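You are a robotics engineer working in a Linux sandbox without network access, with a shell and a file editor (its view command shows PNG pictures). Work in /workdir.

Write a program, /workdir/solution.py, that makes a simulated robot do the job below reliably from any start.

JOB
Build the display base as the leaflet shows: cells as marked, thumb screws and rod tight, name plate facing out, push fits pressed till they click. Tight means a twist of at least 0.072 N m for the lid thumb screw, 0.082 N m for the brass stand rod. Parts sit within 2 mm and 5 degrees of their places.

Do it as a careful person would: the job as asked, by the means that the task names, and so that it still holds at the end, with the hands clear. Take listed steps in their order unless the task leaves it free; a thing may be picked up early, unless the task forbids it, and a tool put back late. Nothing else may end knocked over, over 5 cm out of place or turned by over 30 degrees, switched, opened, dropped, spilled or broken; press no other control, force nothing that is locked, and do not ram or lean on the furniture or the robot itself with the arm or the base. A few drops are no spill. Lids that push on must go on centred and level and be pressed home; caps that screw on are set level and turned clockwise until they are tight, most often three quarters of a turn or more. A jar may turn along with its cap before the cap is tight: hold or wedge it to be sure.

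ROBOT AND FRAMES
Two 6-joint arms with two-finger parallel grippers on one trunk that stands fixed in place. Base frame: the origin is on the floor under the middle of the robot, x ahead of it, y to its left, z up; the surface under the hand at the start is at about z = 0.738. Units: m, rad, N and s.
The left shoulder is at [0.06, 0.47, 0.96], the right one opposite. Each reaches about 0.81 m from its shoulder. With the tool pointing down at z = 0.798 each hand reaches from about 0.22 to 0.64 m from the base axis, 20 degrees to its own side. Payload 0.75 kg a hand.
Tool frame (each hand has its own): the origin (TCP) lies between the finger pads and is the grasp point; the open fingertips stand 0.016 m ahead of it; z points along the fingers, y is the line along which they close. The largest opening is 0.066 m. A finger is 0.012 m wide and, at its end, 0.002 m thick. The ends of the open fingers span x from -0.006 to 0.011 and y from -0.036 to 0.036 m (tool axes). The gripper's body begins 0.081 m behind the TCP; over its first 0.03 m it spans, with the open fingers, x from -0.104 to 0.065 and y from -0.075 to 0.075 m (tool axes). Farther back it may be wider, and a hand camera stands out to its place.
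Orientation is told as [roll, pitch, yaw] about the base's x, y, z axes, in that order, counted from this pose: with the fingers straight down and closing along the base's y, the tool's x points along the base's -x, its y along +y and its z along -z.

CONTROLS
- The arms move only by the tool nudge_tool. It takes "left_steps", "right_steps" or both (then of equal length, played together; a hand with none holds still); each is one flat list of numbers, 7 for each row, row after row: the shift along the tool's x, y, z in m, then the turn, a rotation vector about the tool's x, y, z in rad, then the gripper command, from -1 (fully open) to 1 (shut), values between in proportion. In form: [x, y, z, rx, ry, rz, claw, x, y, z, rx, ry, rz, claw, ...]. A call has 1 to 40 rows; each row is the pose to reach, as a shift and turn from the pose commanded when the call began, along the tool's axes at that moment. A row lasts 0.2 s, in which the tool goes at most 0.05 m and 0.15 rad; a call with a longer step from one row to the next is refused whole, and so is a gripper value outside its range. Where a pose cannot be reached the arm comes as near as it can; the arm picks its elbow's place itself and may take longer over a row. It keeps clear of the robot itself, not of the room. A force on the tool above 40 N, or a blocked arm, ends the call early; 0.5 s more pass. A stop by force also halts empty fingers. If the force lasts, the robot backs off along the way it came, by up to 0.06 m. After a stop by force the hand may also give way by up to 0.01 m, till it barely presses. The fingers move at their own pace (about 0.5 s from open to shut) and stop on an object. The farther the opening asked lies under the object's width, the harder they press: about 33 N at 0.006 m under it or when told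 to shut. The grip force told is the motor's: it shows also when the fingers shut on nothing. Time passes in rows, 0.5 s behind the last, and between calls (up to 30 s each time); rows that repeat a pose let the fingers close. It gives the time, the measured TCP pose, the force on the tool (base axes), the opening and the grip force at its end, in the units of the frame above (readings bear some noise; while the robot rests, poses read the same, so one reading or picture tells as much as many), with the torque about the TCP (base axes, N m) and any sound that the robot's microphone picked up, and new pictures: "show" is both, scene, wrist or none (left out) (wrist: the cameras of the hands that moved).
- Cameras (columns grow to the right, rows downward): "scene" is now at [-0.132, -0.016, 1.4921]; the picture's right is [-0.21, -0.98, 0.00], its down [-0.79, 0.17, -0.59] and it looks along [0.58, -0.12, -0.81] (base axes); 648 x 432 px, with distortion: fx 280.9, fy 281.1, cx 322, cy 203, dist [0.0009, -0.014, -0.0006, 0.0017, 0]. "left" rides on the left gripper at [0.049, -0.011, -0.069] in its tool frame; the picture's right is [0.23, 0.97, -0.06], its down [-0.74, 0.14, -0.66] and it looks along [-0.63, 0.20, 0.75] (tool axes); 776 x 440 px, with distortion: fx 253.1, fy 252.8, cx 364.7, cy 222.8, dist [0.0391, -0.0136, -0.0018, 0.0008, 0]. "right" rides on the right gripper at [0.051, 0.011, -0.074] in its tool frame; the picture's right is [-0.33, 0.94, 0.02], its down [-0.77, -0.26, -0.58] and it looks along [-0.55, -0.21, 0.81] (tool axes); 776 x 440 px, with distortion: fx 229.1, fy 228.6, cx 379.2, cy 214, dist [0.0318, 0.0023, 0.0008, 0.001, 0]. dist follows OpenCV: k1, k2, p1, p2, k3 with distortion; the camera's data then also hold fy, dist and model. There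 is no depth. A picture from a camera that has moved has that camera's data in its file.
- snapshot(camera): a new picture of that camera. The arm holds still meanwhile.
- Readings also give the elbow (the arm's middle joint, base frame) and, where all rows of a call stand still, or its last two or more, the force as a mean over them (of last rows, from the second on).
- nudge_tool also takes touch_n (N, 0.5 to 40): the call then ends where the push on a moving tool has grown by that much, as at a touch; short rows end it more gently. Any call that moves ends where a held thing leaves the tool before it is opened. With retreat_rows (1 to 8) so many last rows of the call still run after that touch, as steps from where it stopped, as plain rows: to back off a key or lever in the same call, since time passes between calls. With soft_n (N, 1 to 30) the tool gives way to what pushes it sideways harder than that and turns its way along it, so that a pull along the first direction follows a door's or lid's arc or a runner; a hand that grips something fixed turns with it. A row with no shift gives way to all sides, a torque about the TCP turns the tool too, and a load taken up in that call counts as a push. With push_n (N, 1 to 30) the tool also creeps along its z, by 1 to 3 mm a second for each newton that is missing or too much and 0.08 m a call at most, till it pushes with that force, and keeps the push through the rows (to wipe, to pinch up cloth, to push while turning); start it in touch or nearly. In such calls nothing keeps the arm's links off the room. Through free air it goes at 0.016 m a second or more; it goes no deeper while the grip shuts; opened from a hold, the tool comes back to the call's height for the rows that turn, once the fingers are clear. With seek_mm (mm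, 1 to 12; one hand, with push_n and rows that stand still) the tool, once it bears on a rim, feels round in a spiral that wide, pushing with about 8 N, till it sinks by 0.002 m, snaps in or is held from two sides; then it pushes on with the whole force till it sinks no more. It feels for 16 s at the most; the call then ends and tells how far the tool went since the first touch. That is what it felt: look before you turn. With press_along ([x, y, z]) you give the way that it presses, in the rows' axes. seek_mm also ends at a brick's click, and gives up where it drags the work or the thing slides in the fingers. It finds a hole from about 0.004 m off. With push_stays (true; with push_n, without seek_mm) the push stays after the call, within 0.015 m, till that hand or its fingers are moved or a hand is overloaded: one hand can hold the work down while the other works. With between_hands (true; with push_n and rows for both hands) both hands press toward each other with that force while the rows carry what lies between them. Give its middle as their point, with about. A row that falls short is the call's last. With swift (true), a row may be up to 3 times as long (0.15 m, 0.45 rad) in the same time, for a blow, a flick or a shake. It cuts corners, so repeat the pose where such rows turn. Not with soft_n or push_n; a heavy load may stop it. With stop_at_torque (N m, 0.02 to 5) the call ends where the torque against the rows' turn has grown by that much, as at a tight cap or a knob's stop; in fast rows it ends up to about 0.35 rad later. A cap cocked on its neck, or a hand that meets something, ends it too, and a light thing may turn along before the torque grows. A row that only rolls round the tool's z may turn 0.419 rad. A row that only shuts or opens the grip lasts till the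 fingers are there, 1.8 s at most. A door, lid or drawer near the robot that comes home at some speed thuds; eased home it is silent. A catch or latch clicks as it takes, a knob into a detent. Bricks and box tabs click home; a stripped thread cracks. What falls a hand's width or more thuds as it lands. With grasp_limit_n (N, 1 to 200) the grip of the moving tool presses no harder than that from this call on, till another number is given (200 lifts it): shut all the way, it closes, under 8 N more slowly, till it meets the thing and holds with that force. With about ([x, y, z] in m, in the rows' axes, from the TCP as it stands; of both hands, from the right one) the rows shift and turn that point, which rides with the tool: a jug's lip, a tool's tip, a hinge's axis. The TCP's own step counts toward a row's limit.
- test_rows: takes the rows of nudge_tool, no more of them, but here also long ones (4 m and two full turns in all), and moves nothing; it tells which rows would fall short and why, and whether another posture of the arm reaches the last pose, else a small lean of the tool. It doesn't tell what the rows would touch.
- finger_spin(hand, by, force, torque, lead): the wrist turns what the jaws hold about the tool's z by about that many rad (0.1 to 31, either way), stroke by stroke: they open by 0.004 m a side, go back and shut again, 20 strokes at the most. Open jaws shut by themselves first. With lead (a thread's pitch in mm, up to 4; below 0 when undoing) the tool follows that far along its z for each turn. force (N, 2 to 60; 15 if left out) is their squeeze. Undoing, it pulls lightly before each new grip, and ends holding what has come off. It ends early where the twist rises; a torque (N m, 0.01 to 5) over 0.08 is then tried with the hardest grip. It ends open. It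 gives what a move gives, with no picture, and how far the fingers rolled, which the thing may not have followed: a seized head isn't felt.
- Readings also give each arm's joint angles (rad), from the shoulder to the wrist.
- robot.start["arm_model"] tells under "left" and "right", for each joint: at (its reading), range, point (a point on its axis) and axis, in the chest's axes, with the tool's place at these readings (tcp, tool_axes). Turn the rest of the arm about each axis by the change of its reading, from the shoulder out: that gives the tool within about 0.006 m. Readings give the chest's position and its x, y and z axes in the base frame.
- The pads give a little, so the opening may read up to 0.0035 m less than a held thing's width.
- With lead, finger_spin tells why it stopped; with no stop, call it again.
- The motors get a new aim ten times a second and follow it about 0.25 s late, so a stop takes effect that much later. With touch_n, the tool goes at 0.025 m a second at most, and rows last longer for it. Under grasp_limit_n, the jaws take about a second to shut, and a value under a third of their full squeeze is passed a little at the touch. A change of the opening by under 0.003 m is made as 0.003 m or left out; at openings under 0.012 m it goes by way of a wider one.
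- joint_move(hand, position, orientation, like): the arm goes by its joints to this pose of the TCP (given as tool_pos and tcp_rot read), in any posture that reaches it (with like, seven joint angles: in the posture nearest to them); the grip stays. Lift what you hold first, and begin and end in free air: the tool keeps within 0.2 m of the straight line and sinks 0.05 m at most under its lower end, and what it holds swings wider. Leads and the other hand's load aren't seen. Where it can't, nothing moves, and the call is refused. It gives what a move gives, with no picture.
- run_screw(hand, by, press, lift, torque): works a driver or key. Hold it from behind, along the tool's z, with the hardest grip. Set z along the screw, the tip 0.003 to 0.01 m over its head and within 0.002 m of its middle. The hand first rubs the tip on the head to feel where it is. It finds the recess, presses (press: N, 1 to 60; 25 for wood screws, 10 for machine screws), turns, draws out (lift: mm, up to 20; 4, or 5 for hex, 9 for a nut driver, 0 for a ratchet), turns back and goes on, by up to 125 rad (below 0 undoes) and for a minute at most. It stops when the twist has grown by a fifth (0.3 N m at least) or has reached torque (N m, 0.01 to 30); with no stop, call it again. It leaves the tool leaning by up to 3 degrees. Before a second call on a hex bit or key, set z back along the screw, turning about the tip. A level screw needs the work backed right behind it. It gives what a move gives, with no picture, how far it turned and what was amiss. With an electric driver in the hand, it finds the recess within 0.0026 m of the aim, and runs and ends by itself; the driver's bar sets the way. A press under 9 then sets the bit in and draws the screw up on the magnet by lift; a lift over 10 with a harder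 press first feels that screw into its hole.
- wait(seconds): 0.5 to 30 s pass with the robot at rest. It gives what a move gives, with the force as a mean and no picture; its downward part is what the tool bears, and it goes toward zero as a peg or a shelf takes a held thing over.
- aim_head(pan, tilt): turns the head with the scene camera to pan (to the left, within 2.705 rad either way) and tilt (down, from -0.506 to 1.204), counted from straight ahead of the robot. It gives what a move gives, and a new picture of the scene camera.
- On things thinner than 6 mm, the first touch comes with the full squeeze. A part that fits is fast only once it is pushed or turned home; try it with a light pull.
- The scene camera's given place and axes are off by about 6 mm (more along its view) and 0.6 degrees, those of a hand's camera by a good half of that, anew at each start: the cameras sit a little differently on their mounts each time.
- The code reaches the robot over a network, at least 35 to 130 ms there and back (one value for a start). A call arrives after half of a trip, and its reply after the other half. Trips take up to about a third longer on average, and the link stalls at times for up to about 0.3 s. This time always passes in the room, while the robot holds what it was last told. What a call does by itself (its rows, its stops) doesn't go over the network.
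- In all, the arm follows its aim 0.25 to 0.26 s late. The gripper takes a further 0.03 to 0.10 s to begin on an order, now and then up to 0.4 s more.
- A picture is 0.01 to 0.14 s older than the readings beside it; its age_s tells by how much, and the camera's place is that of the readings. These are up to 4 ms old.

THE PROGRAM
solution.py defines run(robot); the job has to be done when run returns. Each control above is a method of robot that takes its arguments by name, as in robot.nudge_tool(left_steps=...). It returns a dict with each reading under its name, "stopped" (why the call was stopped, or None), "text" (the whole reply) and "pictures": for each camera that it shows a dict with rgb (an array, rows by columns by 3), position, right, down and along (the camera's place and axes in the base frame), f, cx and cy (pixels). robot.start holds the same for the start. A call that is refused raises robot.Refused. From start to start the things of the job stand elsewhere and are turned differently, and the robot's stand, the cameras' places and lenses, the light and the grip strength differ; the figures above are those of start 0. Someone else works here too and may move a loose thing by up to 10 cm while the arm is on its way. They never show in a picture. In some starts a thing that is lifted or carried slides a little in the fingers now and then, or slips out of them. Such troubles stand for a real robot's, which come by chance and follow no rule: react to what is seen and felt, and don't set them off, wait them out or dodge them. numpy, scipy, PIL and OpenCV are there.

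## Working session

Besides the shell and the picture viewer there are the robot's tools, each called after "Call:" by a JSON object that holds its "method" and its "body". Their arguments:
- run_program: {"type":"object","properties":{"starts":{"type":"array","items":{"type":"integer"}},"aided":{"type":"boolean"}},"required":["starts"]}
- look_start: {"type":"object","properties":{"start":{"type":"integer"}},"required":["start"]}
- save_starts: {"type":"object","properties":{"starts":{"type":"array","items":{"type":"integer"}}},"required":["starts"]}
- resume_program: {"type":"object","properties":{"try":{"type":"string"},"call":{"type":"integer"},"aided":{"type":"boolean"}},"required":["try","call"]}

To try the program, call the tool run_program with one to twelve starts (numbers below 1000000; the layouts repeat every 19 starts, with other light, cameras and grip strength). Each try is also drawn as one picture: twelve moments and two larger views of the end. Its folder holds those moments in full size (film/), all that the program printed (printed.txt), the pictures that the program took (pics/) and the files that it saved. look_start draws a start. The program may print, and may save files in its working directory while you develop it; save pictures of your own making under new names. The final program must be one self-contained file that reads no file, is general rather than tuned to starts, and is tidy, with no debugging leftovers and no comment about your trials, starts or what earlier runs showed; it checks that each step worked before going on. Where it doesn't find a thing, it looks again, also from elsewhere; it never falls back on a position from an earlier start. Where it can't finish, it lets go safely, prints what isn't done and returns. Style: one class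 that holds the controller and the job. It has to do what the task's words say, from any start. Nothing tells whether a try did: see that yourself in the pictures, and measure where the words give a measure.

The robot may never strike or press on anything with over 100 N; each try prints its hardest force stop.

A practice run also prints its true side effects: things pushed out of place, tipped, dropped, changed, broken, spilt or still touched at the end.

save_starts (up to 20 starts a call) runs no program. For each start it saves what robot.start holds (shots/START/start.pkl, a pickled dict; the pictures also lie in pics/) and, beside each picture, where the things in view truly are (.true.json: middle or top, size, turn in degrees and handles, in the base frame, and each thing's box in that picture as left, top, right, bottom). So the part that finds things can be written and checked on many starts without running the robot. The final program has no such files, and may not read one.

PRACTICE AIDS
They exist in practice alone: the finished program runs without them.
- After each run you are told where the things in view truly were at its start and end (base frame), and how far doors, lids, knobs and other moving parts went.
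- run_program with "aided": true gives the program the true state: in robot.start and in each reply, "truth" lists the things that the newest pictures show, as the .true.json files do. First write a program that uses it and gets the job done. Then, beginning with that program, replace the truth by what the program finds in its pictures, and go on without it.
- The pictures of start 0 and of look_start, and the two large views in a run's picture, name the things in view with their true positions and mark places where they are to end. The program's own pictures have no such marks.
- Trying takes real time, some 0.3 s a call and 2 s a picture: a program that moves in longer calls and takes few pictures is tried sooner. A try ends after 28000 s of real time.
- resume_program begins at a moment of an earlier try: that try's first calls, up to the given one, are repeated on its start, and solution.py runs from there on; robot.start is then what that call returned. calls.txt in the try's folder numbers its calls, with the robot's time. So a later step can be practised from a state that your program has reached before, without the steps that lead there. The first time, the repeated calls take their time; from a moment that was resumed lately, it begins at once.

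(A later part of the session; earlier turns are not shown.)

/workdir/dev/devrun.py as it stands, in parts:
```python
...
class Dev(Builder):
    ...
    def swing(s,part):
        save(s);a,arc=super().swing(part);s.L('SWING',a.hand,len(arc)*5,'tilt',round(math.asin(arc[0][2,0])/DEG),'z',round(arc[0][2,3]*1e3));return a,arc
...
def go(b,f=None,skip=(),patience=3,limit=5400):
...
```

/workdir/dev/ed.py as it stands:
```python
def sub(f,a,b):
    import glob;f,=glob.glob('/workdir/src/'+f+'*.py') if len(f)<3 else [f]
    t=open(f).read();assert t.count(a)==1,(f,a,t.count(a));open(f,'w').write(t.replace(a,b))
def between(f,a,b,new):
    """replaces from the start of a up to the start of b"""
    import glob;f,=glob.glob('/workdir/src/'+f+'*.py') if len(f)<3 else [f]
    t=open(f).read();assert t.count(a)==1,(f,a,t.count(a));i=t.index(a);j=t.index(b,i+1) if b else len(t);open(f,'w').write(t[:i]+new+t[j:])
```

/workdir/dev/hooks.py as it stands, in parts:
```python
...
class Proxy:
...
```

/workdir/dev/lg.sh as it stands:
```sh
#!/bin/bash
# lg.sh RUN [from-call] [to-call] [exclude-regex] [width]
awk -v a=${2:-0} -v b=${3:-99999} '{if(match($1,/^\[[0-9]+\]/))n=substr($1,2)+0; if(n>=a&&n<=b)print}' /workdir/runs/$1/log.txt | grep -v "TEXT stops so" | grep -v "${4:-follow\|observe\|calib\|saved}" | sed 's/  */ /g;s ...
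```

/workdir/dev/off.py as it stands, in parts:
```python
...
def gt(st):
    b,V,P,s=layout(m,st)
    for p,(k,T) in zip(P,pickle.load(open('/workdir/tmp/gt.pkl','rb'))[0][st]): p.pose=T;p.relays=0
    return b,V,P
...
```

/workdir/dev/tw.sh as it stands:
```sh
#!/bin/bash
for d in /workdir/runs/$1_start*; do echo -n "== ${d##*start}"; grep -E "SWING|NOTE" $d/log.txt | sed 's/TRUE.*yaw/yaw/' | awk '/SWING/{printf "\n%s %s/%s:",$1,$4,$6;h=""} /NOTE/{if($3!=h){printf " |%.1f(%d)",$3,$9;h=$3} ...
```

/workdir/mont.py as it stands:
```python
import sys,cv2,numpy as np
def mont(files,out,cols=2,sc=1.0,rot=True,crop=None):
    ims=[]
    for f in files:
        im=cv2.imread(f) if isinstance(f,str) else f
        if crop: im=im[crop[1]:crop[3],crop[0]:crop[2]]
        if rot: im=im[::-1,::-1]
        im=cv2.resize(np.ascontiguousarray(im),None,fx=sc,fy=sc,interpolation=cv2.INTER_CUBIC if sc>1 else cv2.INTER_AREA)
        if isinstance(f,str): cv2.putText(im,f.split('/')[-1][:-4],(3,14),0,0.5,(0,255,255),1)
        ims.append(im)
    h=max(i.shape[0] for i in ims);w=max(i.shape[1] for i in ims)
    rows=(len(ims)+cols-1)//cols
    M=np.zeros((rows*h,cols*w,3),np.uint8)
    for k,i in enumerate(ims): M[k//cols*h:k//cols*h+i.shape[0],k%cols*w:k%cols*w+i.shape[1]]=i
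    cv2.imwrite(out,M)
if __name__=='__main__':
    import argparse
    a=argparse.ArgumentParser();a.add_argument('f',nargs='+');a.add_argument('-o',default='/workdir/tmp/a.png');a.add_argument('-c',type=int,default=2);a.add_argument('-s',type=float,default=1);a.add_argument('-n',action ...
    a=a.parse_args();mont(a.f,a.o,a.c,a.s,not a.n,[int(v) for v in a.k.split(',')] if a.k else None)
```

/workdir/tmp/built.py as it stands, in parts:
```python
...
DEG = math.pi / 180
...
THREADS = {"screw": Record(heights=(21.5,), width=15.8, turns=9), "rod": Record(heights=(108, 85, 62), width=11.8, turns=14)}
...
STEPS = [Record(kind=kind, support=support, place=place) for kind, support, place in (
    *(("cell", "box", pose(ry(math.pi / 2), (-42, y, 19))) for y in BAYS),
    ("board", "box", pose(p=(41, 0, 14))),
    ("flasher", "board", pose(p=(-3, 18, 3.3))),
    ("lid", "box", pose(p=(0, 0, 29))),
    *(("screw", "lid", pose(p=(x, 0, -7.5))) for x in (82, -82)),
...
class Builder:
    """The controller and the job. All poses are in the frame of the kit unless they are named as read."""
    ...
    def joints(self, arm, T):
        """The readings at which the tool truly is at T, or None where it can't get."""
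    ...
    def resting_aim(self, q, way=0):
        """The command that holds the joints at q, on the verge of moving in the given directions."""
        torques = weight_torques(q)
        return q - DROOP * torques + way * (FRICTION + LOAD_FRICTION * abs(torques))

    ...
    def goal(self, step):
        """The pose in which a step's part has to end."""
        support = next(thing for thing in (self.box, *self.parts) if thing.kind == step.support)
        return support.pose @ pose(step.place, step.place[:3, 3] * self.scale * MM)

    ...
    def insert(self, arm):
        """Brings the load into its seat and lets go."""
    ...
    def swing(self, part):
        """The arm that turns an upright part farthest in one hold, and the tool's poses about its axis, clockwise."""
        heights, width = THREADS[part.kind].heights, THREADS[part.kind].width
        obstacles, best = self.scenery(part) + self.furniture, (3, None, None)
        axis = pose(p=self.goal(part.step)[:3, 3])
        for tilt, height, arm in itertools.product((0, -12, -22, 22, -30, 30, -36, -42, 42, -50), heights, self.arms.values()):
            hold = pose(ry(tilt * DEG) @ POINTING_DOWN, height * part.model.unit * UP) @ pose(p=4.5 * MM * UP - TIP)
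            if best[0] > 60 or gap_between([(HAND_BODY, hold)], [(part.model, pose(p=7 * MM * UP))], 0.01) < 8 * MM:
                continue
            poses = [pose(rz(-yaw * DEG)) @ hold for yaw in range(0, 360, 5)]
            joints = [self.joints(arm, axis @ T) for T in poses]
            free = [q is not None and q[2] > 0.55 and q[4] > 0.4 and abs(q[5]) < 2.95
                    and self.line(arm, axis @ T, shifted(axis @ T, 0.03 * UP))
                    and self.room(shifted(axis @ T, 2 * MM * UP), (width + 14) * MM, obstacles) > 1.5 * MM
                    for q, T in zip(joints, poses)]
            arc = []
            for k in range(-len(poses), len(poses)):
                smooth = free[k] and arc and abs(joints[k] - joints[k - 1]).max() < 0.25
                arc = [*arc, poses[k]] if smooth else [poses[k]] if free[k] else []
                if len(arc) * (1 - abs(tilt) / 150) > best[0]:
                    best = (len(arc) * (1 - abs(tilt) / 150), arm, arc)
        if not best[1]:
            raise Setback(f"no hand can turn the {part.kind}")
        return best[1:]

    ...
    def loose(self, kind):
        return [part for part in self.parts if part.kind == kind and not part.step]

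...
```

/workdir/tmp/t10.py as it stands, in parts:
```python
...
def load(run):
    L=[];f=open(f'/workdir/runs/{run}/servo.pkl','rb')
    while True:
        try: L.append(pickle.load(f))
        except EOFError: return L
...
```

```bash
cd /workdir && for s in 34 26 30; do echo == $s; grep -E "TRUE" runs/038_start$s/log.txt | sed 's/^\(\[[0-9]*\]\) \([A-Z]*\).*box/\1 \2/' | awk '{k=$3 $4 $5; if(k!=p) printf "%s%s %s; ",$1,substr($2,1,3),k; p=k}'; echo; done; bash dev/lg.sh 038_start35 250 262 'observe mat' 200;  bash dev/lg.sh 038_start35 344 362 'observe mat' 200; bash dev/lg.sh 038_start30 320 345 'observe mat' 200
```

```text
== 34
[68]ENT [0.522,-0.02]-95.0; [91]ENT [0.523,-0.02]-95.0; [135]ENT [0.523,-0.019]-95.0; [156]NOT [0.523,-0.02]-95.0; [163]NOT [0.522,-0.02]-96.0; [171]NOT [0.521,-0.02]-97.0; [190]NOT [0.52,-0.021]-97.0; [209]NOT [0.519,-0.02]-96.0; [215]NOT [0.518,-0.019]-96.0; [221]NOT [0.517,-0.018]-95.0; [226]NOT [0.516,-0.018]-94.0; [239]NOT [0.515,-0.017]-94.0; [244]NOT [0.514,-0.016]-93.0; [249]NOT [0.513,-0.016]-92.0; [255]NOT [0.512,-0.015]-91.0; [261]NOT [0.512,-0.014]-90.0; [267]NOT [0.51,-0.012]-89.0; [284]NOT [0.51,-0.011]-89.0; [294]NOT [0.509,-0.011]-89.0; [304]NOT [0.509,-0.011]-88.0; [364]ENT [0.508,-0.012]-90.0; 
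== 26
[67]ENT [0.492,-0.067]-89.0; [159]NOT [0.491,-0.067]-89.0; [165]NOT [0.49,-0.068]-90.0; [180]NOT [0.489,-0.068]-91.0; [213]NOT [0.489,-0.068]-90.0; [236]NOT [0.488,-0.066]-89.0; [255]NOT [0.487,-0.065]-89.0; [261]NOT [0.486,-0.065]-88.0; [267]NOT [0.485,-0.063]-87.0; [278]NOT [0.484,-0.062]-86.0; [289]NOT [0.483,-0.062]-86.0; [326]NOT [0.483,-0.063]-86.0; [331]NOT [0.483,-0.062]-86.0; [358]ENT [0.482,-0.063]-85.0; 
== 30
[69]ENT [0.44,-0.089]-96.0; [138]ENT [0.441,-0.091]-96.0; [167]NOT [0.44,-0.091]-96.0; [168]NOT [0.44,-0.092]-97.0; [175]NOT [0.439,-0.092]-97.0; [181]NOT [0.439,-0.093]-97.0; [210]NOT [0.438,-0.093]-97.0; [227]NOT [0.438,-0.094]-97.0; [237]NOT [0.437,-0.094]-97.0; [247]NOT [0.437,-0.094]-96.0; [254]NOT [0.436,-0.095]-96.0; [261]NOT [0.436,-0.095]-95.0; [266]NOT [0.435,-0.095]-95.0; [272]NOT [0.434,-0.095]-95.0; [282]NOT [0.434,-0.095]-94.0; [385]ENT [0.434,-0.095]-95.0; 
[250] observe box 0.84 666 [0.2 -0.1 0.1] [-0.4 0 0]
[250] fit screw 0.81 114 [0 0.1 -0.4 -0.2 0 0] crop 40
[251] follow r 2 to [-76.2 0.9 53] miss [0.3 -0.9 -2.9 -0.2 0 -0.1] F [-9.1 -6.8 1]
[252] grip 0.0 -> 14.3 33.1
[253] >> twist 2 [-79.1 1.2 38.4] w 14.3 F [-7.7 -11.1 1.6]
[253] NOTE 3.66 -0.002 tip z 38.4 TRUE [-81 0 36] yaw -86.0 tilt 0 box [0.482, -0.081] -90.0
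[254] >> press 0 [-79.2 1 38.4] w 14.3 F [-2.4 -2.2 0.7]
[255] follow r 27 to [-76.2 3.4 56] miss [0.3 1.6 0 0.2 0.2 -0.2] F [-10.6 -9.2 0.8]
[256] follow r 1 to [-77 3 62.1] miss [-0.6 1.2 5.7 0.2 0.1 0.3] F [-6.9 -5.2 0.7]
[257] follow r 3 to [-77.1 3.6 62.9] miss [-0.6 1.8 7 0.3 0.1 0.2] F [0.4 -0.1 -1]
[258] observe box 0.85 634 [0.1 -0.5 0.2] [-0.6 0 0.1]
[258] fit screw 0.84 104 [0 0.1 -0.3 -0.1 0 0] crop 41
[259] follow r 3 to [-79 3.6 64.7] miss [-2.4 2.7 9.1 0.7 0.7 0.6] F [7.1 4.3 -1]
[260] grip 0.0 -> 0.0 24.7
[260] SETBACK the fingers missed the screw stroke<tighten<fasten<build
[261] >> press 0 [-87 4.3 56.2] w 0.0 F [5.2 4.9 -0.9]
[262] grip 6.0 -> 6.1 0.0
[344] observe box 0.89 649 [0 0.4 0] [-0.4 0 0]
[344] fit screw 0.84 117 [0 0.1 0 -0.2 -0.1 0] crop 54
[345] grip 0.0 -> 14.1 32.7
[346] >> twist 2 [-78.7 -1.3 38.6] w 14.3 F [-6.1 -9.5 5.9]
[346] NOTE 0.74 0.200 tip z 38.6 TRUE [-80 0.8 33] yaw 158.0 tilt 0 box [0.479, -0.081] -88.0
[347] >> press 0 [-78.7 -1.3 38.8] w 14.3 F [1.4 2.3 -0.5]
[348] follow r 3 to [-80.8 -5.6 57] miss [-1.1 0.3 2.3 0.2 0.2 -0.1] F [-4.2 -7.5 0.3]
[349] follow r 6 to [-83.7 -17.2 78.5] miss [-0.3 0.6 -0.2 0 0.4 -0.1] F [8.1 12 -4]
[350] follow r 6 to [-85.3 -17.1 107.2] miss [-1.6 0 -1.3 -0.3 -0.1 0.1] F [1 1.3 -3.9]
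[350] ===== 3 lamp t 1632 sim 789
saved 350
[350] PICK lamp right cost 0.25 True [0 0 9.8] 6.0 tilt [-14, -15] at [138.5 -143.4 0.1]
[351] follow r 24 to [136.5 -142.6 65.8] miss [-0.8 0.9 0 -0.2 0 0.2] F [0.9 1 1.7]
[352] observe box 0.82 276 [0 0 0] [0 0 0]
[352] fit lamp 0.24 39 [-0.2 -7.9 0.1 0.4 -0.1 0.1] crop 55
[352] SETBACK the lamp is not where it was recognise<pick<fetch<place<build
[353] >> press 0 [135.9 -142.5 49] w 42.2 F [2 0.9 -0.1]
[354] grip 48.2 -> 48.3 0.1
[355] follow r 7 to [135.7 -142 105.3] miss [-0.8 0.6 -0.2 0.1 0 0] F [1 0.9 -4.1]
[356] follow r 12 to [124 -154.9 135.5] miss [-1.1 2.7 0.9 0.1 0.1 -0.1] F [2.2 2.7 -1.8]
[357] observe box 0.86 547 [-1.7 -0.3 0.5] [-0.3 -0.1 0]
[358] follow r 16 to [146.2 -152.1 135.1] miss [0.5 0.4 -0.2 -0.4 -0.1 -0.3] F [2 2 -0.4]
[359] observe box 0.00 0 [0 0 0] [0 0 0]
[360] follow r 30 to [140.8 -98.2 132.1] miss [-0.4 1.2 0.4 -0.2 0.1 -0.1] F [-6.4 -4 0.6]
[361] observe box 0.93 437 [-0.2 0.4 0] [0.2 -0.1 0]
saved 361
[361] SEARCH 3 [('lamp', 192, -130, 9)]
[361] ===== 3 lamp t 1660 sim 816
saved 361
[361] PICK lamp right cost 0.26 True [0 0 9.8] 6.0 tilt [-15, -15] at [321.6 -63.1 -0.1]
[362] follow r 20 to [323.4 -61.2 65.6] miss [0.8 1.4 0 0.1 0 0] F [6.1 1.2 -2.8]
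[320] follow r 6 to [-40 23.2 67.4] miss [-1.2 -0.2 2.9 0.2 0.3 -0.2] F [1.3 1.2 6.4]
[321] >> press_home 6 [-40.5 23.5 50.4] w 12.7 F [-9 -9.4 9.9]
[322] TEXT heard: snap
[322] >> press_home 9 [-41 23.5 47.1] w 13.0 F [1.2 1.6 14.5]
[323] >> press 1 [-41.9 24.1 48.7] w 12.7 F [5.9 5.3 -0.2]
[324] follow r 6 to [-38.7 24.9 96.4] miss [-0.6 0.7 1.4 0.2 0.2 0] F [1 0.7 -3.3]
[324] ===== 4 lamp t 1688 sim 786
saved 324
[324] PICK lamp left cost 1.64 True [0 0 9.3] 6.0 tilt [-37, -45] at [-335.5 -137 2.3]
[325] follow r 27 to [549.6 -145 281.9] miss [-0.9 -0.1 -1.1 -0.2 0.1 -0.3] F [2.9 -2.9 1]
[326] follow l 19 to [-333.3 -136.2 67.2] miss [0.3 1.2 0.2 0.1 -0.3 0.3] F [-3.3 3.2 2.2]
[327] fit lamp 0.69 36 [1.8 0.7 -0.1 0.1 0 0.3] crop 56
[328] follow l 6 to [-331.9 -136 40.8] miss [0 0.6 0.9 0.3 -0.1 -0.2] F [-1.6 2.7 2.4]
[329] follow l 5 to [-330.4 -135.6 21.1] miss [1.5 1 -0.8 0 -0.2 -0.1] F [-2.6 3.9 1.8]
[330] follow l 1 to [-331.7 -136.6 22.3] miss [0.1 0 0.2 0 -0.1 0.1] F [1.1 -1.8 -1.9]
[331] fit lamp 0.80 73 [-1.8 0.4 -1.5 0 3.2 -0.3] crop 57
[332] grip 0.0 -> 15.3 30.9
[333] follow l 7 to [-331 -136.5 66.9] miss [0.8 0.3 -0.5 0 -0.1 -0.1] F [0.6 -2.4 -4.2]
[334] held lamp 0.87 56 [-0.1 0 0.1 0 -7.4 0] crop 58
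saved 334
[334] SETBACK the left arm can't reach that far travel<insert<place<build
[334] ENTERED False [-390.8 -161.3 13.5 2.9 1.1 124.4] 
[335] follow l 6 to [-331 -136.9 101.3] miss [0 -0.4 -0.6 -0.2 0.2 0.2] F [1.4 -0.6 -5.1]
[336] follow l 7 to [-333.6 -137.1 62.4] miss [-0.4 -0.9 -0.7 -0.1 0.1 -0.1] F [1.2 -1.4 1.5]
[337] held lamp 0.87 56 [0 0 0 0 0.1 0] crop 59
[338] follow l 4 to [-333.6 -136.7 48] miss [-0.4 -0.4 0 -0.2 0 0.1] F [-0.1 1.2 2.4]
[339] follow l 7 to [-331.2 -135.2 23.3] miss [2 1.1 1.8 0.2 -0.1 -0.3] F [-3.9 2.3 7.9]
[340] >> press 0 [-388.2 -160.4 -30.7 -5.7 -1.7 123.6] w 15.6 F [-1.6 -2 2.7] 
[341] grip 21.8 -> 21.6 0.0
[342] follow l 6 to [-330 -134.8 58] miss [1.1 0.2 -0.3 -0.1 -0.1 0.1] F [0.2 0.3 -4.9]
[343] follow l 15 to [-333.8 -152.6 146.6] miss [0.1 -0.4 -0.9 -0.2 -0.1 0.1] F [3.9 -2.2 -0.7]
[345] follow l 11 to [-362.7 -111.3 144.5] miss [1.1 1.7 0.3 0 0.1 0.2] F [-3.8 1.4 0.5]
```

```bash
cd /workdir && export OMP_NUM_THREADS=1 OPENBLAS_NUM_THREADS=1 && cat > dev/jt.py <<'E'
import sys;sys.path.insert(0,'/workdir/dev')
from off import *
np.set_printoptions(precision=1)
run,a,b=sys.argv[1],int(sys.argv[2]),int(sys.argv[3])
with open(f'/workdir/runs/{run}/joints.pkl','rb') as f:
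    while True:
        try:s=pickle.load(f)
        except EOFError:break
        if a<=s['n']<=b: print(s['n'],'q',np.array2string(s['q'],precision=2),'move',(s['goal']-s['q0'])*1e3,'aim-rest',(s['aim']-Builder.resting_aim(None,s['goal']))*1e3,'miss',(s['q']-s['goal'])*1e3)
E
python dev/jt.py 038_start35 236 260; sed -n 250,262p runs/038_start35/calls.txt | cut -c1-200
```

```text
239 q [ 0.68  1.2   0.49  0.52  1.32 -1.45] move [ -316.7    54.2  -122.1  1042.9    85.9 -2837.1] aim-rest [-2.7 15.7 -7.1 -3.1  2.3 -3.6] miss [ -0.1   8.6 -20.6  -4.5   7.6   3.9]
240 q [ 0.68  1.2   0.45  0.53  1.35 -1.43] move [0.  0.  0.  3.2 7.  3.6] aim-rest [ 0.1 -7.6  5.5  3.1 -2.2  3.6] miss [ -0.1   3.8 -39.3  -0.6  20.9  13.4]
241 q [ 0.68  1.21  0.47  0.53  1.33 -1.45] move [  0.2 -12.4  59.9   1.9 -35.5 -20.9] aim-rest [  0.1 -18.1   7.2   3.5  -3.1  -5.3] miss [  0.1  18.5 -34.1   1.3  12.4   7.3]
243 q [ 0.68  1.18  0.53  0.54  1.3  -1.47] move [  1.1 -33.9  65.4   0.7 -27.7 -14.9] aim-rest [  2.7 -20.7   8.6   2.6  -6.2  -8.6] miss [ 0.1  2.4 -5.6  5.  -0.4 -7.9]
247 q [ 0.68  1.18  0.53  0.53  1.31 -1.46] move [ -317.7    41.6   -88.7  1059.7    63.8 -2854.3] aim-rest [-2.7 16.3 -6.9 -3.1  1.9 -3.6] miss [ -0.8   5.3 -11.4  -4.9   3.1  -0.8]
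248 q [ 0.68  1.18  0.52  0.53  1.32 -1.45] move [0.  0.  0.  6.3 5.4 3.9] aim-rest [ 0.5 -5.   5.7  3.1  0.1  3.6] miss [ 0.7  0.5 -9.1 -3.6 10.2  3.7]
249 q [ 0.68  1.17  0.54  0.53  1.3  -1.47] move [  0.1  -5.8  20.5   2.1 -18.7  -6.8] aim-rest [  0.5 -19.5   7.6   5.5  -3.3  -3.2] miss [-0.5 -4.1  2.7  3.3  0.6 -5.5]
251 q [ 0.68  1.17  0.56  0.53  1.29 -1.47] move [ 0.2  1.9  3.  -2.3 -3.1  3.6] aim-rest [ 0.5 13.4  5.8 -0.4 -3.7  1.5] miss [ 0.1 -2.3 14.9  2.6 -9.9 -3.4]
255 q [ 0.68  1.17  0.55  0.53  1.29 -1.46] move [ -316.6    45.8   -99.3  1048.     72.7 -2858.2] aim-rest [-2.7 16.6 -6.5 -3.1  1.5 -3.6] miss [-1.8 -1.5  3.2  0.5 -7.  -1.8]
256 q [ 0.68  1.18  0.52  0.54  1.32 -1.46] move [ 0.   0.   0.   5.9  6.1 -2. ] aim-rest [ 1.3 -0.  -1.8  3.1  6.  -2.4] miss [ -0.3   4.8 -28.8  -2.9  20.7   5.2]
257 q [ 0.68  1.18  0.51  0.53  1.32 -1.46] move [  2.1  -3.3  25.5  -3.4 -19.7  -1.4] aim-rest [  2.7 -17.3   6.4  -3.4  -2.1  -6. ] miss [ -0.4   3.3 -30.6  -4.9  21.    7.1]
259 q [ 0.68  1.18  0.51  0.53  1.32 -1.46] move [  2.1  -6.1  37.2   3.2 -24.   -6.6] aim-rest [  3.  -19.4   9.4   4.9  -5.8 -10. ] miss [ -0.3   5.3 -39.3   0.2  19.8  -0.6]
250 556.7 s snapshot
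251 558.3 s nudge_tool
252 559.4 s nudge_tool
253 564.4 s nudge_tool
254 565.5 s nudge_tool
255 571.7 s nudge_tool
256 572.6 s nudge_tool
257 574.0 s nudge_tool
258 574.0 s snapshot
259 575.9 s nudge_tool
260 577.0 s nudge_tool
261 578.0 s nudge_tool
262 579.1 s nudge_tool
```

```bash
cd /workdir && export OMP_NUM_THREADS=1 OPENBLAS_NUM_THREADS=1 && PYTHONPATH=dev python - <<'E'
from ed import *
sub('r','q[2] > 0.55 and q[4] > 0.4','q[2] > 0.65 and q[4] > 0.4')
E
cat > tmp/x5.py <<'E'
import sys;sys.path.insert(0,'/workdir/dev')
from off import *
for st in (15,7,5,16,0,13,4):
    b,V,P=gt(st);b.parts=P;out=[]
    for a in b.arms.values(): a.fix=np.eye(4)
    for p in P: p.step=None
    for step in STEPS:
        p=b.loose(step.kind)[0];p.pose=b.goal(step);p.step=step
        if step.kind in THREADS:
            a,arc=b.swing(p);out.append(f'{step.kind} {a.hand} {len(arc)*5} {math.asin(arc[0][2,0])/DEG:.0f}')
    print(st,out,flush=True)
E
python tmp/x5.py; cat > solution.py <<'E'
import sys; sys.path.insert(0,'/workdir/dev')
from devrun import *
def run(robot): go(Dev(Proxy(robot)),patience=5,limit=6500)
E
```

```text
15 ['screw right 175 -12', 'screw left 130 -30', 'rod right 115 -36']
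7 ['screw right 335 0', 'screw left 130 -30', 'rod right 170 -12']
5 ['screw right 335 0', 'screw left 150 -12', 'rod right 145 -12']
16 ['screw right 335 0', 'screw right 130 -30', 'rod right 335 0']
0 ['screw right 340 0', 'screw right 130 -30', 'rod right 335 0']
13 ['screw right 335 0', 'screw left 335 0', 'rod right 145 -12']
4 ['screw right 340 0', 'screw right 340 0', 'rod right 335 0']
```

Call:
{"method": "run_program", "body": {"starts": [39,42,44,45,46,47,51,52], "aided": true}}

```text
start 39: the program ran to its end; ended at 1885 s after 905 calls; force stops 0; side effects: none; picture: runs/039_start39/film.png
truly, at the start (base frame, m): base lid middle [0.526, -0.435, 0.752], turned -28.0 degrees; name plate middle [0.393, -0.345, 0.755], turned 89.0 degrees; battery cell middle [0.3, 0.183, 0.75], turned 81.0 degrees; battery cell middle [0.328, 0.039, 0.75], turned 40.0 degrees; battery cell middle [0.504, 0.158, 0.75], turned -6.0 degrees; dimmer board middle [0.415, 0.124, 0.764], turned 174.0 degrees; flasher module middle [0.458, 0.201, 0.748], turned -162.0 degrees; lid thumb screw middle [0.403, -0.234, 0.751], turned 10.0 degrees; lid thumb screw middle [0.449, 0.038, 0.751], turned 66.0 degrees; dimmer cap middle [0.348, -0.278, 0.75], turned -39.0 degrees; uplight lamp middle [0.389, 0.225, 0.753], turned -26.0 degrees; uplight lamp middle [0.422, -0.308, 0.753], turned -29.0 degrees; brass stand rod middle [0.486, 0.216, 0.809], turned -72.0 degrees; hull mount middle [0.572, 0.148, 0.756], turned -174.0 degrees; display base box middle [0.484, -0.115, 0.76], turned -86.0 degrees; display base board middle [0.464, -0.117, 0.752], turned -86.0 degrees
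truly, at the end (base frame, m): base lid middle [0.483, -0.118, 0.78], turned -88.0 degrees; name plate middle [0.443, -0.083, 0.788], turned -88.0 degrees; lid thumb screw middle [0.487, -0.199, 0.776], turned -33.0 degrees; dimmer cap middle [0.469, -0.164, 0.786], turned -27.0 degrees; uplight lamp middle [0.517, -0.168, 0.788], turned -48.0 degrees; uplight lamp middle [0.513, -0.066, 0.787], turned 149.0 degrees; brass stand rod middle [0.483, -0.118, 0.831], turned -65.0 degrees; hull mount middle [0.483, -0.118, 0.901], turned -135.0 degrees; yellow duster middle [0.459, -0.698, 0.753], its own corners [[0.533, -0.628, 0.735], [0.557, -0.738, 0.735], [0.441, -0.657, 0.774], [0.396, -0.591, 0.735]], 23% lying open
calls 905 real 3536 wall 3328 cpu 174 failed [] undone [] setbacks 0

start 42: the program ran to its end; ended at 1965 s after 872 calls; force stops 0; side effects: lb rod on the floor; picture: runs/039_start42/film.png
truly, at the start (base frame, m): base lid middle [0.475, -0.379, 0.751], turned -85.0 degrees; name plate middle [0.285, -0.415, 0.754], turned 68.0 degrees; battery cell middle [0.314, 0.043, 0.749], turned -21.0 degrees; battery cell middle [0.568, 0.227, 0.74], turned 160.0 degrees; battery cell middle [0.389, 0.207, 0.749], turned -47.0 degrees; dimmer board middle [0.391, 0.009, 0.76], turned -102.0 degrees; flasher module middle [0.448, -0.011, 0.747], turned 174.0 degrees; lid thumb screw middle [0.37, -0.489, 0.75], turned 96.0 degrees; lid thumb screw middle [0.264, -0.465, 0.75], turned 93.0 degrees; dimmer cap middle [0.331, 0.141, 0.749], turned -113.0 degrees; uplight lamp middle [0.348, -0.522, 0.752], turned 116.0 degrees; uplight lamp middle [0.277, -0.356, 0.752], turned -154.0 degrees; brass stand rod middle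 [0.497, 0.151, 0.808], turned -93.0 degrees; hull mount middle [0.582, -0.13, 0.747], turned -149.0 degrees; display base box middle [0.432, -0.176, 0.758], turned -93.0 degrees; display base board middle [0.413, -0.175, 0.751], turned -93.0 degrees
truly, at the end (base frame, m): base lid middle [0.43, -0.177, 0.778], turned -92.0 degrees; name plate middle [0.393, -0.14, 0.786], turned -93.0 degrees; lid thumb screw middle [0.426, -0.255, 0.775], turned 11.0 degrees; lid thumb screw middle [0.433, -0.099, 0.775], turned 115.0 degrees; dimmer cap middle [0.412, -0.22, 0.784], turned -148.0 degrees; uplight lamp middle [0.462, -0.128, 0.785], turned 163.0 degrees; uplight lamp middle [0.458, -0.228, 0.785], turned -149.0 degrees; brass stand rod middle [0.198, 0.43, -0.001], turned 136.0 degrees; hull mount middle [0.582, -0.13, 0.747], turned -149.0 degrees; yellow duster middle [0.338, -0.751, 0.752], its own corners [[0.42, -0.691, 0.734], [0.43, -0.802, 0.734], [0.324, -0.709, 0.774], [0.288, -0.638, 0.735]], 23% lying open
calls 872 real 3020 wall 2686 cpu 299 failed ['rod'] undone [] setbacks 6

start 44: the program ran to its end; ended at 1055 s after 327 calls; force stops 0; side effects: none; picture: runs/039_start44/film.png
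truly, at the start (base frame, m): base lid middle [0.487, -0.394, 0.752], turned -75.0 degrees; name plate middle [0.334, -0.414, 0.755], turned 97.0 degrees; battery cell middle [0.437, 0.219, 0.742], turned -173.0 degrees; battery cell middle [0.447, 0.093, 0.75], turned 113.0 degrees; battery cell middle [0.303, 0.002, 0.75], turned -138.0 degrees; dimmer board middle [0.353, 0.184, 0.759], turned -46.0 degrees; flasher module middle [0.506, 0.1, 0.748], turned 118.0 degrees; lid thumb screw middle [0.358, -0.486, 0.751], turned -134.0 degrees; dimmer cap middle [0.351, -0.349, 0.751], turned 59.0 degrees; uplight lamp middle [0.348, 0.082, 0.753], turned 71.0 degrees; uplight lamp middle [0.384, -0.38, 0.753], turned 150.0 degrees; brass stand rod middle [0.5, 0.132, 0.808], turned -90.0 degrees; hull mount middle [0.56, -0.134, 0.756], turned 22.0 degrees; display base box middle [0.456, -0.187, 0.759], turned -90.0 degrees; display base board middle [0.437, -0.188, 0.752], turned -90.0 degrees; display base leaflet middle [0.715, -0.145, 0.868], turned -89.0 degrees
truly, at the end (base frame, m): base lid middle [0.487, -0.394, 0.752], turned -75.0 degrees; name plate middle [0.334, -0.414, 0.755], turned 97.0 degrees; battery cell middle [0.437, 0.219, 0.742], turned -173.0 degrees; battery cell middle [0.447, 0.093, 0.75], turned 113.0 degrees; battery cell middle [0.303, 0.002, 0.75], turned -138.0 degrees; dimmer board middle [0.512, 0.01, 0.759], turned -134.0 degrees; flasher module middle [0.507, 0.1, 0.748], turned 118.0 degrees; lid thumb screw middle [0.358, -0.486, 0.751], turned -134.0 degrees; lid thumb screw middle [0.302, -0.437, 0.751], turned 168.0 degrees; dimmer cap middle [0.351, -0.349, 0.751], turned 59.0 degrees; uplight lamp middle [0.348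, 0.082, 0.753], turned 71.0 degrees; uplight lamp middle [0.384, -0.38, 0.753], turned 150.0 degrees; brass stand rod middle [0.5, 0.132, 0.808], turned -90.0 degrees; hull mount middle [0.56, -0.134, 0.756], turned 22.0 degrees; yellow duster middle [0.397, -0.767, 0.754], its own corners [[0.475, -0.702, 0.736], [0.492, -0.813, 0.736], [0.381, -0.726, 0.775], [0.34, -0.657, 0.737]], 23% lying open
calls 327 real 1232 wall 903 cpu 283 failed ['cell', 'cell', 'cell', 'board', 'lid', 'CRASH'] undone [] setbacks 30

start 45: the program ran to its end; ended at 2292 s after 997 calls; force stops 0; side effects: none; picture: runs/039_start45/film.png
truly, at the start (base frame, m): base lid middle [0.537, -0.292, 0.749], turned -79.0 degrees; name plate middle [0.357, -0.325, 0.752], turned 89.0 degrees; battery cell middle [0.349, 0.171, 0.747], turned 68.0 degrees; battery cell middle [0.449, 0.16, 0.747], turned -153.0 degrees; battery cell middle [0.488, 0.272, 0.747], turned -175.0 degrees; dimmer board middle [0.408, 0.318, 0.756], turned 16.0 degrees; flasher module middle [0.42, 0.086, 0.745], turned -58.0 degrees; lid thumb screw middle [0.34, -0.236, 0.748], turned 113.0 degrees; lid thumb screw middle [0.419, -0.257, 0.748], turned 0.0 degrees; dimmer cap middle [0.586, 0.342, 0.739], turned -8.0 degrees; uplight lamp middle [0.393, -0.146, 0.75], turned -127.0 degrees; uplight lamp middle [0.462, -0.373, 0.75], turned -66.0 degrees; brass stand rod middle [0.534, 0.272, 0.808], turned 70.0 degrees; hull mount middle [0.586, 0.054, 0.754], turned 21.0 degrees; display base box middle [0.492, -0.067, 0.757], turned -89.0 degrees; display base board middle [0.472, -0.068, 0.749], turned -89.0 degrees
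truly, at the end (base frame, m): base lid middle [0.484, -0.064, 0.778], turned -88.0 degrees; name plate middle [0.444, -0.028, 0.789], turned -88.0 degrees; lid thumb screw middle [0.481, 0.016, 0.774], turned -60.0 degrees; lid thumb screw middle [0.486, -0.144, 0.774], turned 20.0 degrees; dimmer cap middle [0.47, -0.11, 0.783], turned 61.0 degrees; uplight lamp middle [0.517, -0.114, 0.784], turned 117.0 degrees; uplight lamp middle [0.514, -0.012, 0.784], turned 41.0 degrees; brass stand rod middle [0.484, -0.064, 0.827], turned 6.0 degrees; hull mount middle [0.484, -0.064, 0.898], turned -52.0 degrees; yellow duster middle [0.44, -0.648, 0.75], its own corners [[0.518, -0.582, 0.732], [0.536, -0.692, 0.732], [0.424, -0.607, 0.771], [0.382, -0.539, 0.733]], 23% lying open
calls 997 real 4081 wall 3870 cpu 185 failed [] undone [] setbacks 2

start 46: the program ran to its end; ended at 1802 s after 859 calls; force stops 0; side effects: none; picture: runs/039_start46/film.png
truly, at the start (base frame, m): base lid middle [0.482, -0.447, 0.761], turned -105.0 degrees; name plate middle [0.321, -0.398, 0.764], turned 102.0 degrees; battery cell middle [0.287, 0.091, 0.759], turned -126.0 degrees; battery cell middle [0.344, 0.042, 0.759], turned -141.0 degrees; battery cell middle [0.474, 0.072, 0.759], turned 76.0 degrees; dimmer board middle [0.38, 0.151, 0.772], turned -166.0 degrees; flasher module middle [0.55, 0.228, 0.749], turned -34.0 degrees; lid thumb screw middle [0.411, 0.0, 0.76], turned 0.0 degrees; lid thumb screw middle [0.353, -0.367, 0.76], turned -167.0 degrees; dimmer cap middle [0.478, 0.207, 0.754], turned -178.0 degrees; uplight lamp middle [0.37, -0.395, 0.763], turned 38.0 degrees; uplight lamp middle [0.368, -0.488, 0.763], turned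 150.0 degrees; brass stand rod middle [0.482, 0.144, 0.817], turned -89.0 degrees; hull mount middle [0.589, -0.045, 0.757], turned -77.0 degrees; display base box middle [0.441, -0.178, 0.769], turned -89.0 degrees; display base board middle [0.423, -0.179, 0.761], turned -89.0 degrees
truly, at the end (base frame, m): base lid middle [0.437, -0.181, 0.788], turned -90.0 degrees; name plate middle [0.4, -0.147, 0.796], turned -90.0 degrees; lid thumb screw middle [0.437, -0.258, 0.785], turned 128.0 degrees; dimmer cap middle [0.422, -0.224, 0.793], turned -113.0 degrees; uplight lamp middle [0.467, -0.133, 0.794], turned 76.0 degrees; uplight lamp middle [0.467, -0.23, 0.794], turned 177.0 degrees; brass stand rod middle [0.437, -0.181, 0.836], turned -154.0 degrees; hull mount middle [0.437, -0.181, 0.903], turned -93.0 degrees; yellow duster middle [0.39, -0.759, 0.763], its own corners [[0.467, -0.693, 0.745], [0.485, -0.803, 0.745], [0.373, -0.718, 0.785], [0.332, -0.649, 0.746]], 23% lying open
calls 859 real 3183 wall 2926 cpu 205 failed [] undone [] setbacks 3

start 47: the program ran to its end; ended at 1589 s after 775 calls; force stops 1, the hardest at 40 N; side effects: none; picture: runs/039_start47/film.png
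truly, at the start (base frame, m): base lid middle [0.446, -0.296, 0.751], turned -67.0 degrees; name plate middle [0.3, -0.259, 0.754], turned 91.0 degrees; battery cell middle [0.443, 0.238, 0.749], turned 176.0 degrees; battery cell middle [0.395, 0.339, 0.749], turned 23.0 degrees; battery cell middle [0.348, 0.125, 0.75], turned -104.0 degrees; dimmer board middle [0.359, 0.264, 0.764], turned -116.0 degrees; flasher module middle [0.258, 0.204, 0.748], turned 8.0 degrees; lid thumb screw middle [0.383, -0.362, 0.75], turned 125.0 degrees; lid thumb screw middle [0.261, -0.232, 0.75], turned 1.0 degrees; dimmer cap middle [0.548, 0.348, 0.742], turned 62.0 degrees; uplight lamp middle [0.442, -0.184, 0.753], turned -153.0 degrees; uplight lamp middle [0.403, -0.188, 0.753], turned -166.0 degrees; brass stand rod middle [0.444, 0.293, 0.807], turned -89.0 degrees; hull mount middle [0.518, 0.105, 0.756], turned -173.0 degrees; display base box middle [0.406, -0.029, 0.759], turned -89.0 degrees; display base board middle [0.387, -0.029, 0.751], turned -89.0 degrees
truly, at the end (base frame, m): base lid middle [0.402, -0.029, 0.778], turned -88.0 degrees; name plate middle [0.364, 0.005, 0.786], turned -88.0 degrees; lid thumb screw middle [0.399, 0.048, 0.775], turned -19.0 degrees; lid thumb screw middle [0.405, -0.105, 0.775], turned -12.0 degrees; dimmer cap middle [0.388, -0.072, 0.783], turned 67.0 degrees; uplight lamp middle [0.43, 0.021, 0.784], turned -132.0 degrees; uplight lamp middle [0.433, -0.076, 0.784], turned -154.0 degrees; brass stand rod middle [0.402, -0.029, 0.826], turned 94.0 degrees; hull mount middle [0.402, -0.029, 0.892], turned -179.0 degrees; yellow duster middle [0.358, -0.609, 0.753], its own corners [[0.435, -0.543, 0.736], [0.454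, -0.653, 0.736], [0.341, -0.568, 0.775], [0.299, -0.5, 0.736]], 23% lying open
calls 775 real 2781 wall 2592 cpu 157 failed [] undone [] setbacks 2

start 51: the program ran to its end; ended at 1609 s after 735 calls; force stops 0; side effects: none; picture: runs/039_start51/film.png
truly, at the start (base frame, m): base lid middle [0.52, -0.252, 0.765], turned 83.0 degrees; name plate middle [0.349, -0.269, 0.768], turned 93.0 degrees; battery cell middle [0.311, 0.127, 0.763], turned -106.0 degrees; battery cell middle [0.486, 0.183, 0.763], turned 44.0 degrees; battery cell middle [0.297, 0.233, 0.763], turned 105.0 degrees; dimmer board middle [0.482, 0.366, 0.772], turned -117.0 degrees; flasher module middle [0.374, 0.306, 0.762], turned -157.0 degrees; lid thumb screw middle [0.366, -0.369, 0.764], turned 5.0 degrees; lid thumb screw middle [0.382, -0.224, 0.764], turned -20.0 degrees; dimmer cap middle [0.327, -0.143, 0.764], turned 140.0 degrees; uplight lamp middle [0.326, -0.317, 0.767], turned -111.0 degrees; uplight lamp middle [0.44, 0.11, 0.767], turned -120.0 degrees; brass stand rod middle [0.482, 0.309, 0.823], turned -87.0 degrees; hull mount middle [0.597, 0.03, 0.761], turned -54.0 degrees; display base box middle [0.452, -0.026, 0.773], turned -87.0 degrees; display base board middle [0.433, -0.027, 0.765], turned -87.0 degrees
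truly, at the end (base frame, m): base lid middle [0.446, -0.025, 0.793], turned -88.0 degrees; name plate middle [0.406, 0.009, 0.801], turned -88.0 degrees; lid thumb screw middle [0.449, -0.104, 0.789], turned -83.0 degrees; dimmer cap middle [0.432, -0.069, 0.799], turned 146.0 degrees; uplight lamp middle [0.478, -0.074, 0.799], turned 157.0 degrees; uplight lamp middle [0.475, 0.027, 0.8], turned -121.0 degrees; brass stand rod middle [0.446, -0.024, 0.843], turned -167.0 degrees; hull mount middle [0.446, -0.024, 0.912], turned -57.0 degrees; yellow duster middle [0.42, -0.608, 0.767], its own corners [[0.495, -0.539, 0.749], [0.517, -0.649, 0.749], [0.402, -0.568, 0.788], [0.359, -0.501, 0.749]], 23% lying open
calls 735 real 2945 wall 2766 cpu 145 failed [] undone [] setbacks 1

start 52: the program ran to its end; ended at 1683 s after 801 calls; force stops 0; side effects: none; picture: runs/039_start52/film.png
truly, at the start (base frame, m): base lid middle [0.513, -0.302, 0.752], turned 77.0 degrees; name plate middle [0.384, -0.322, 0.755], turned 77.0 degrees; battery cell middle [0.319, 0.164, 0.75], turned -66.0 degrees; battery cell middle [0.45, 0.06, 0.752], turned -60.0 degrees; battery cell middle [0.33, 0.031, 0.75], turned 163.0 degrees; dimmer board middle [0.365, 0.236, 0.759], turned 109.0 degrees; flasher module middle [0.414, 0.274, 0.748], turned -61.0 degrees; lid thumb screw middle [0.432, -0.409, 0.751], turned -80.0 degrees; lid thumb screw middle [0.325, -0.365, 0.751], turned 58.0 degrees; dimmer cap middle [0.344, -0.291, 0.751], turned 126.0 degrees; uplight lamp middle [0.411, -0.268, 0.753], turned -16.0 degrees; uplight lamp middle [0.472, 0.103, 0.753], turned -53.0 degrees; brass stand rod middle [0.534, 0.22, 0.809],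 turned 8.0 degrees; hull mount middle [0.61, 0.062, 0.748], turned -32.0 degrees; display base box middle [0.469, -0.099, 0.76], turned -90.0 degrees; display base board middle [0.45, -0.1, 0.752], turned -90.0 degrees
truly, at the end (base frame, m): base lid middle [0.467, -0.099, 0.779], turned -91.0 degrees; name plate middle [0.43, -0.063, 0.787], turned -91.0 degrees; lid thumb screw middle [0.466, -0.177, 0.776], turned 2.0 degrees; lid thumb screw middle [0.468, -0.021, 0.776], turned -165.0 degrees; dimmer cap middle [0.452, -0.142, 0.785], turned -170.0 degrees; uplight lamp middle [0.498, -0.05, 0.785], turned 88.0 degrees; uplight lamp middle [0.497, -0.148, 0.786], turned -164.0 degrees; brass stand rod middle [0.467, -0.099, 0.828], turned -106.0 degrees; hull mount middle [0.467, -0.099, 0.896], turned -74.0 degrees; yellow duster middle [0.41, -0.679, 0.754], its own corners [[0.488, -0.614, 0.736], [0.505, -0.725, 0.736], [0.394, -0.638, 0.775], [0.353, -0.569, 0.736]], 23% lying open
calls 801 real 3018 wall 2821 cpu 162 failed [] undone [] setbacks 1
```

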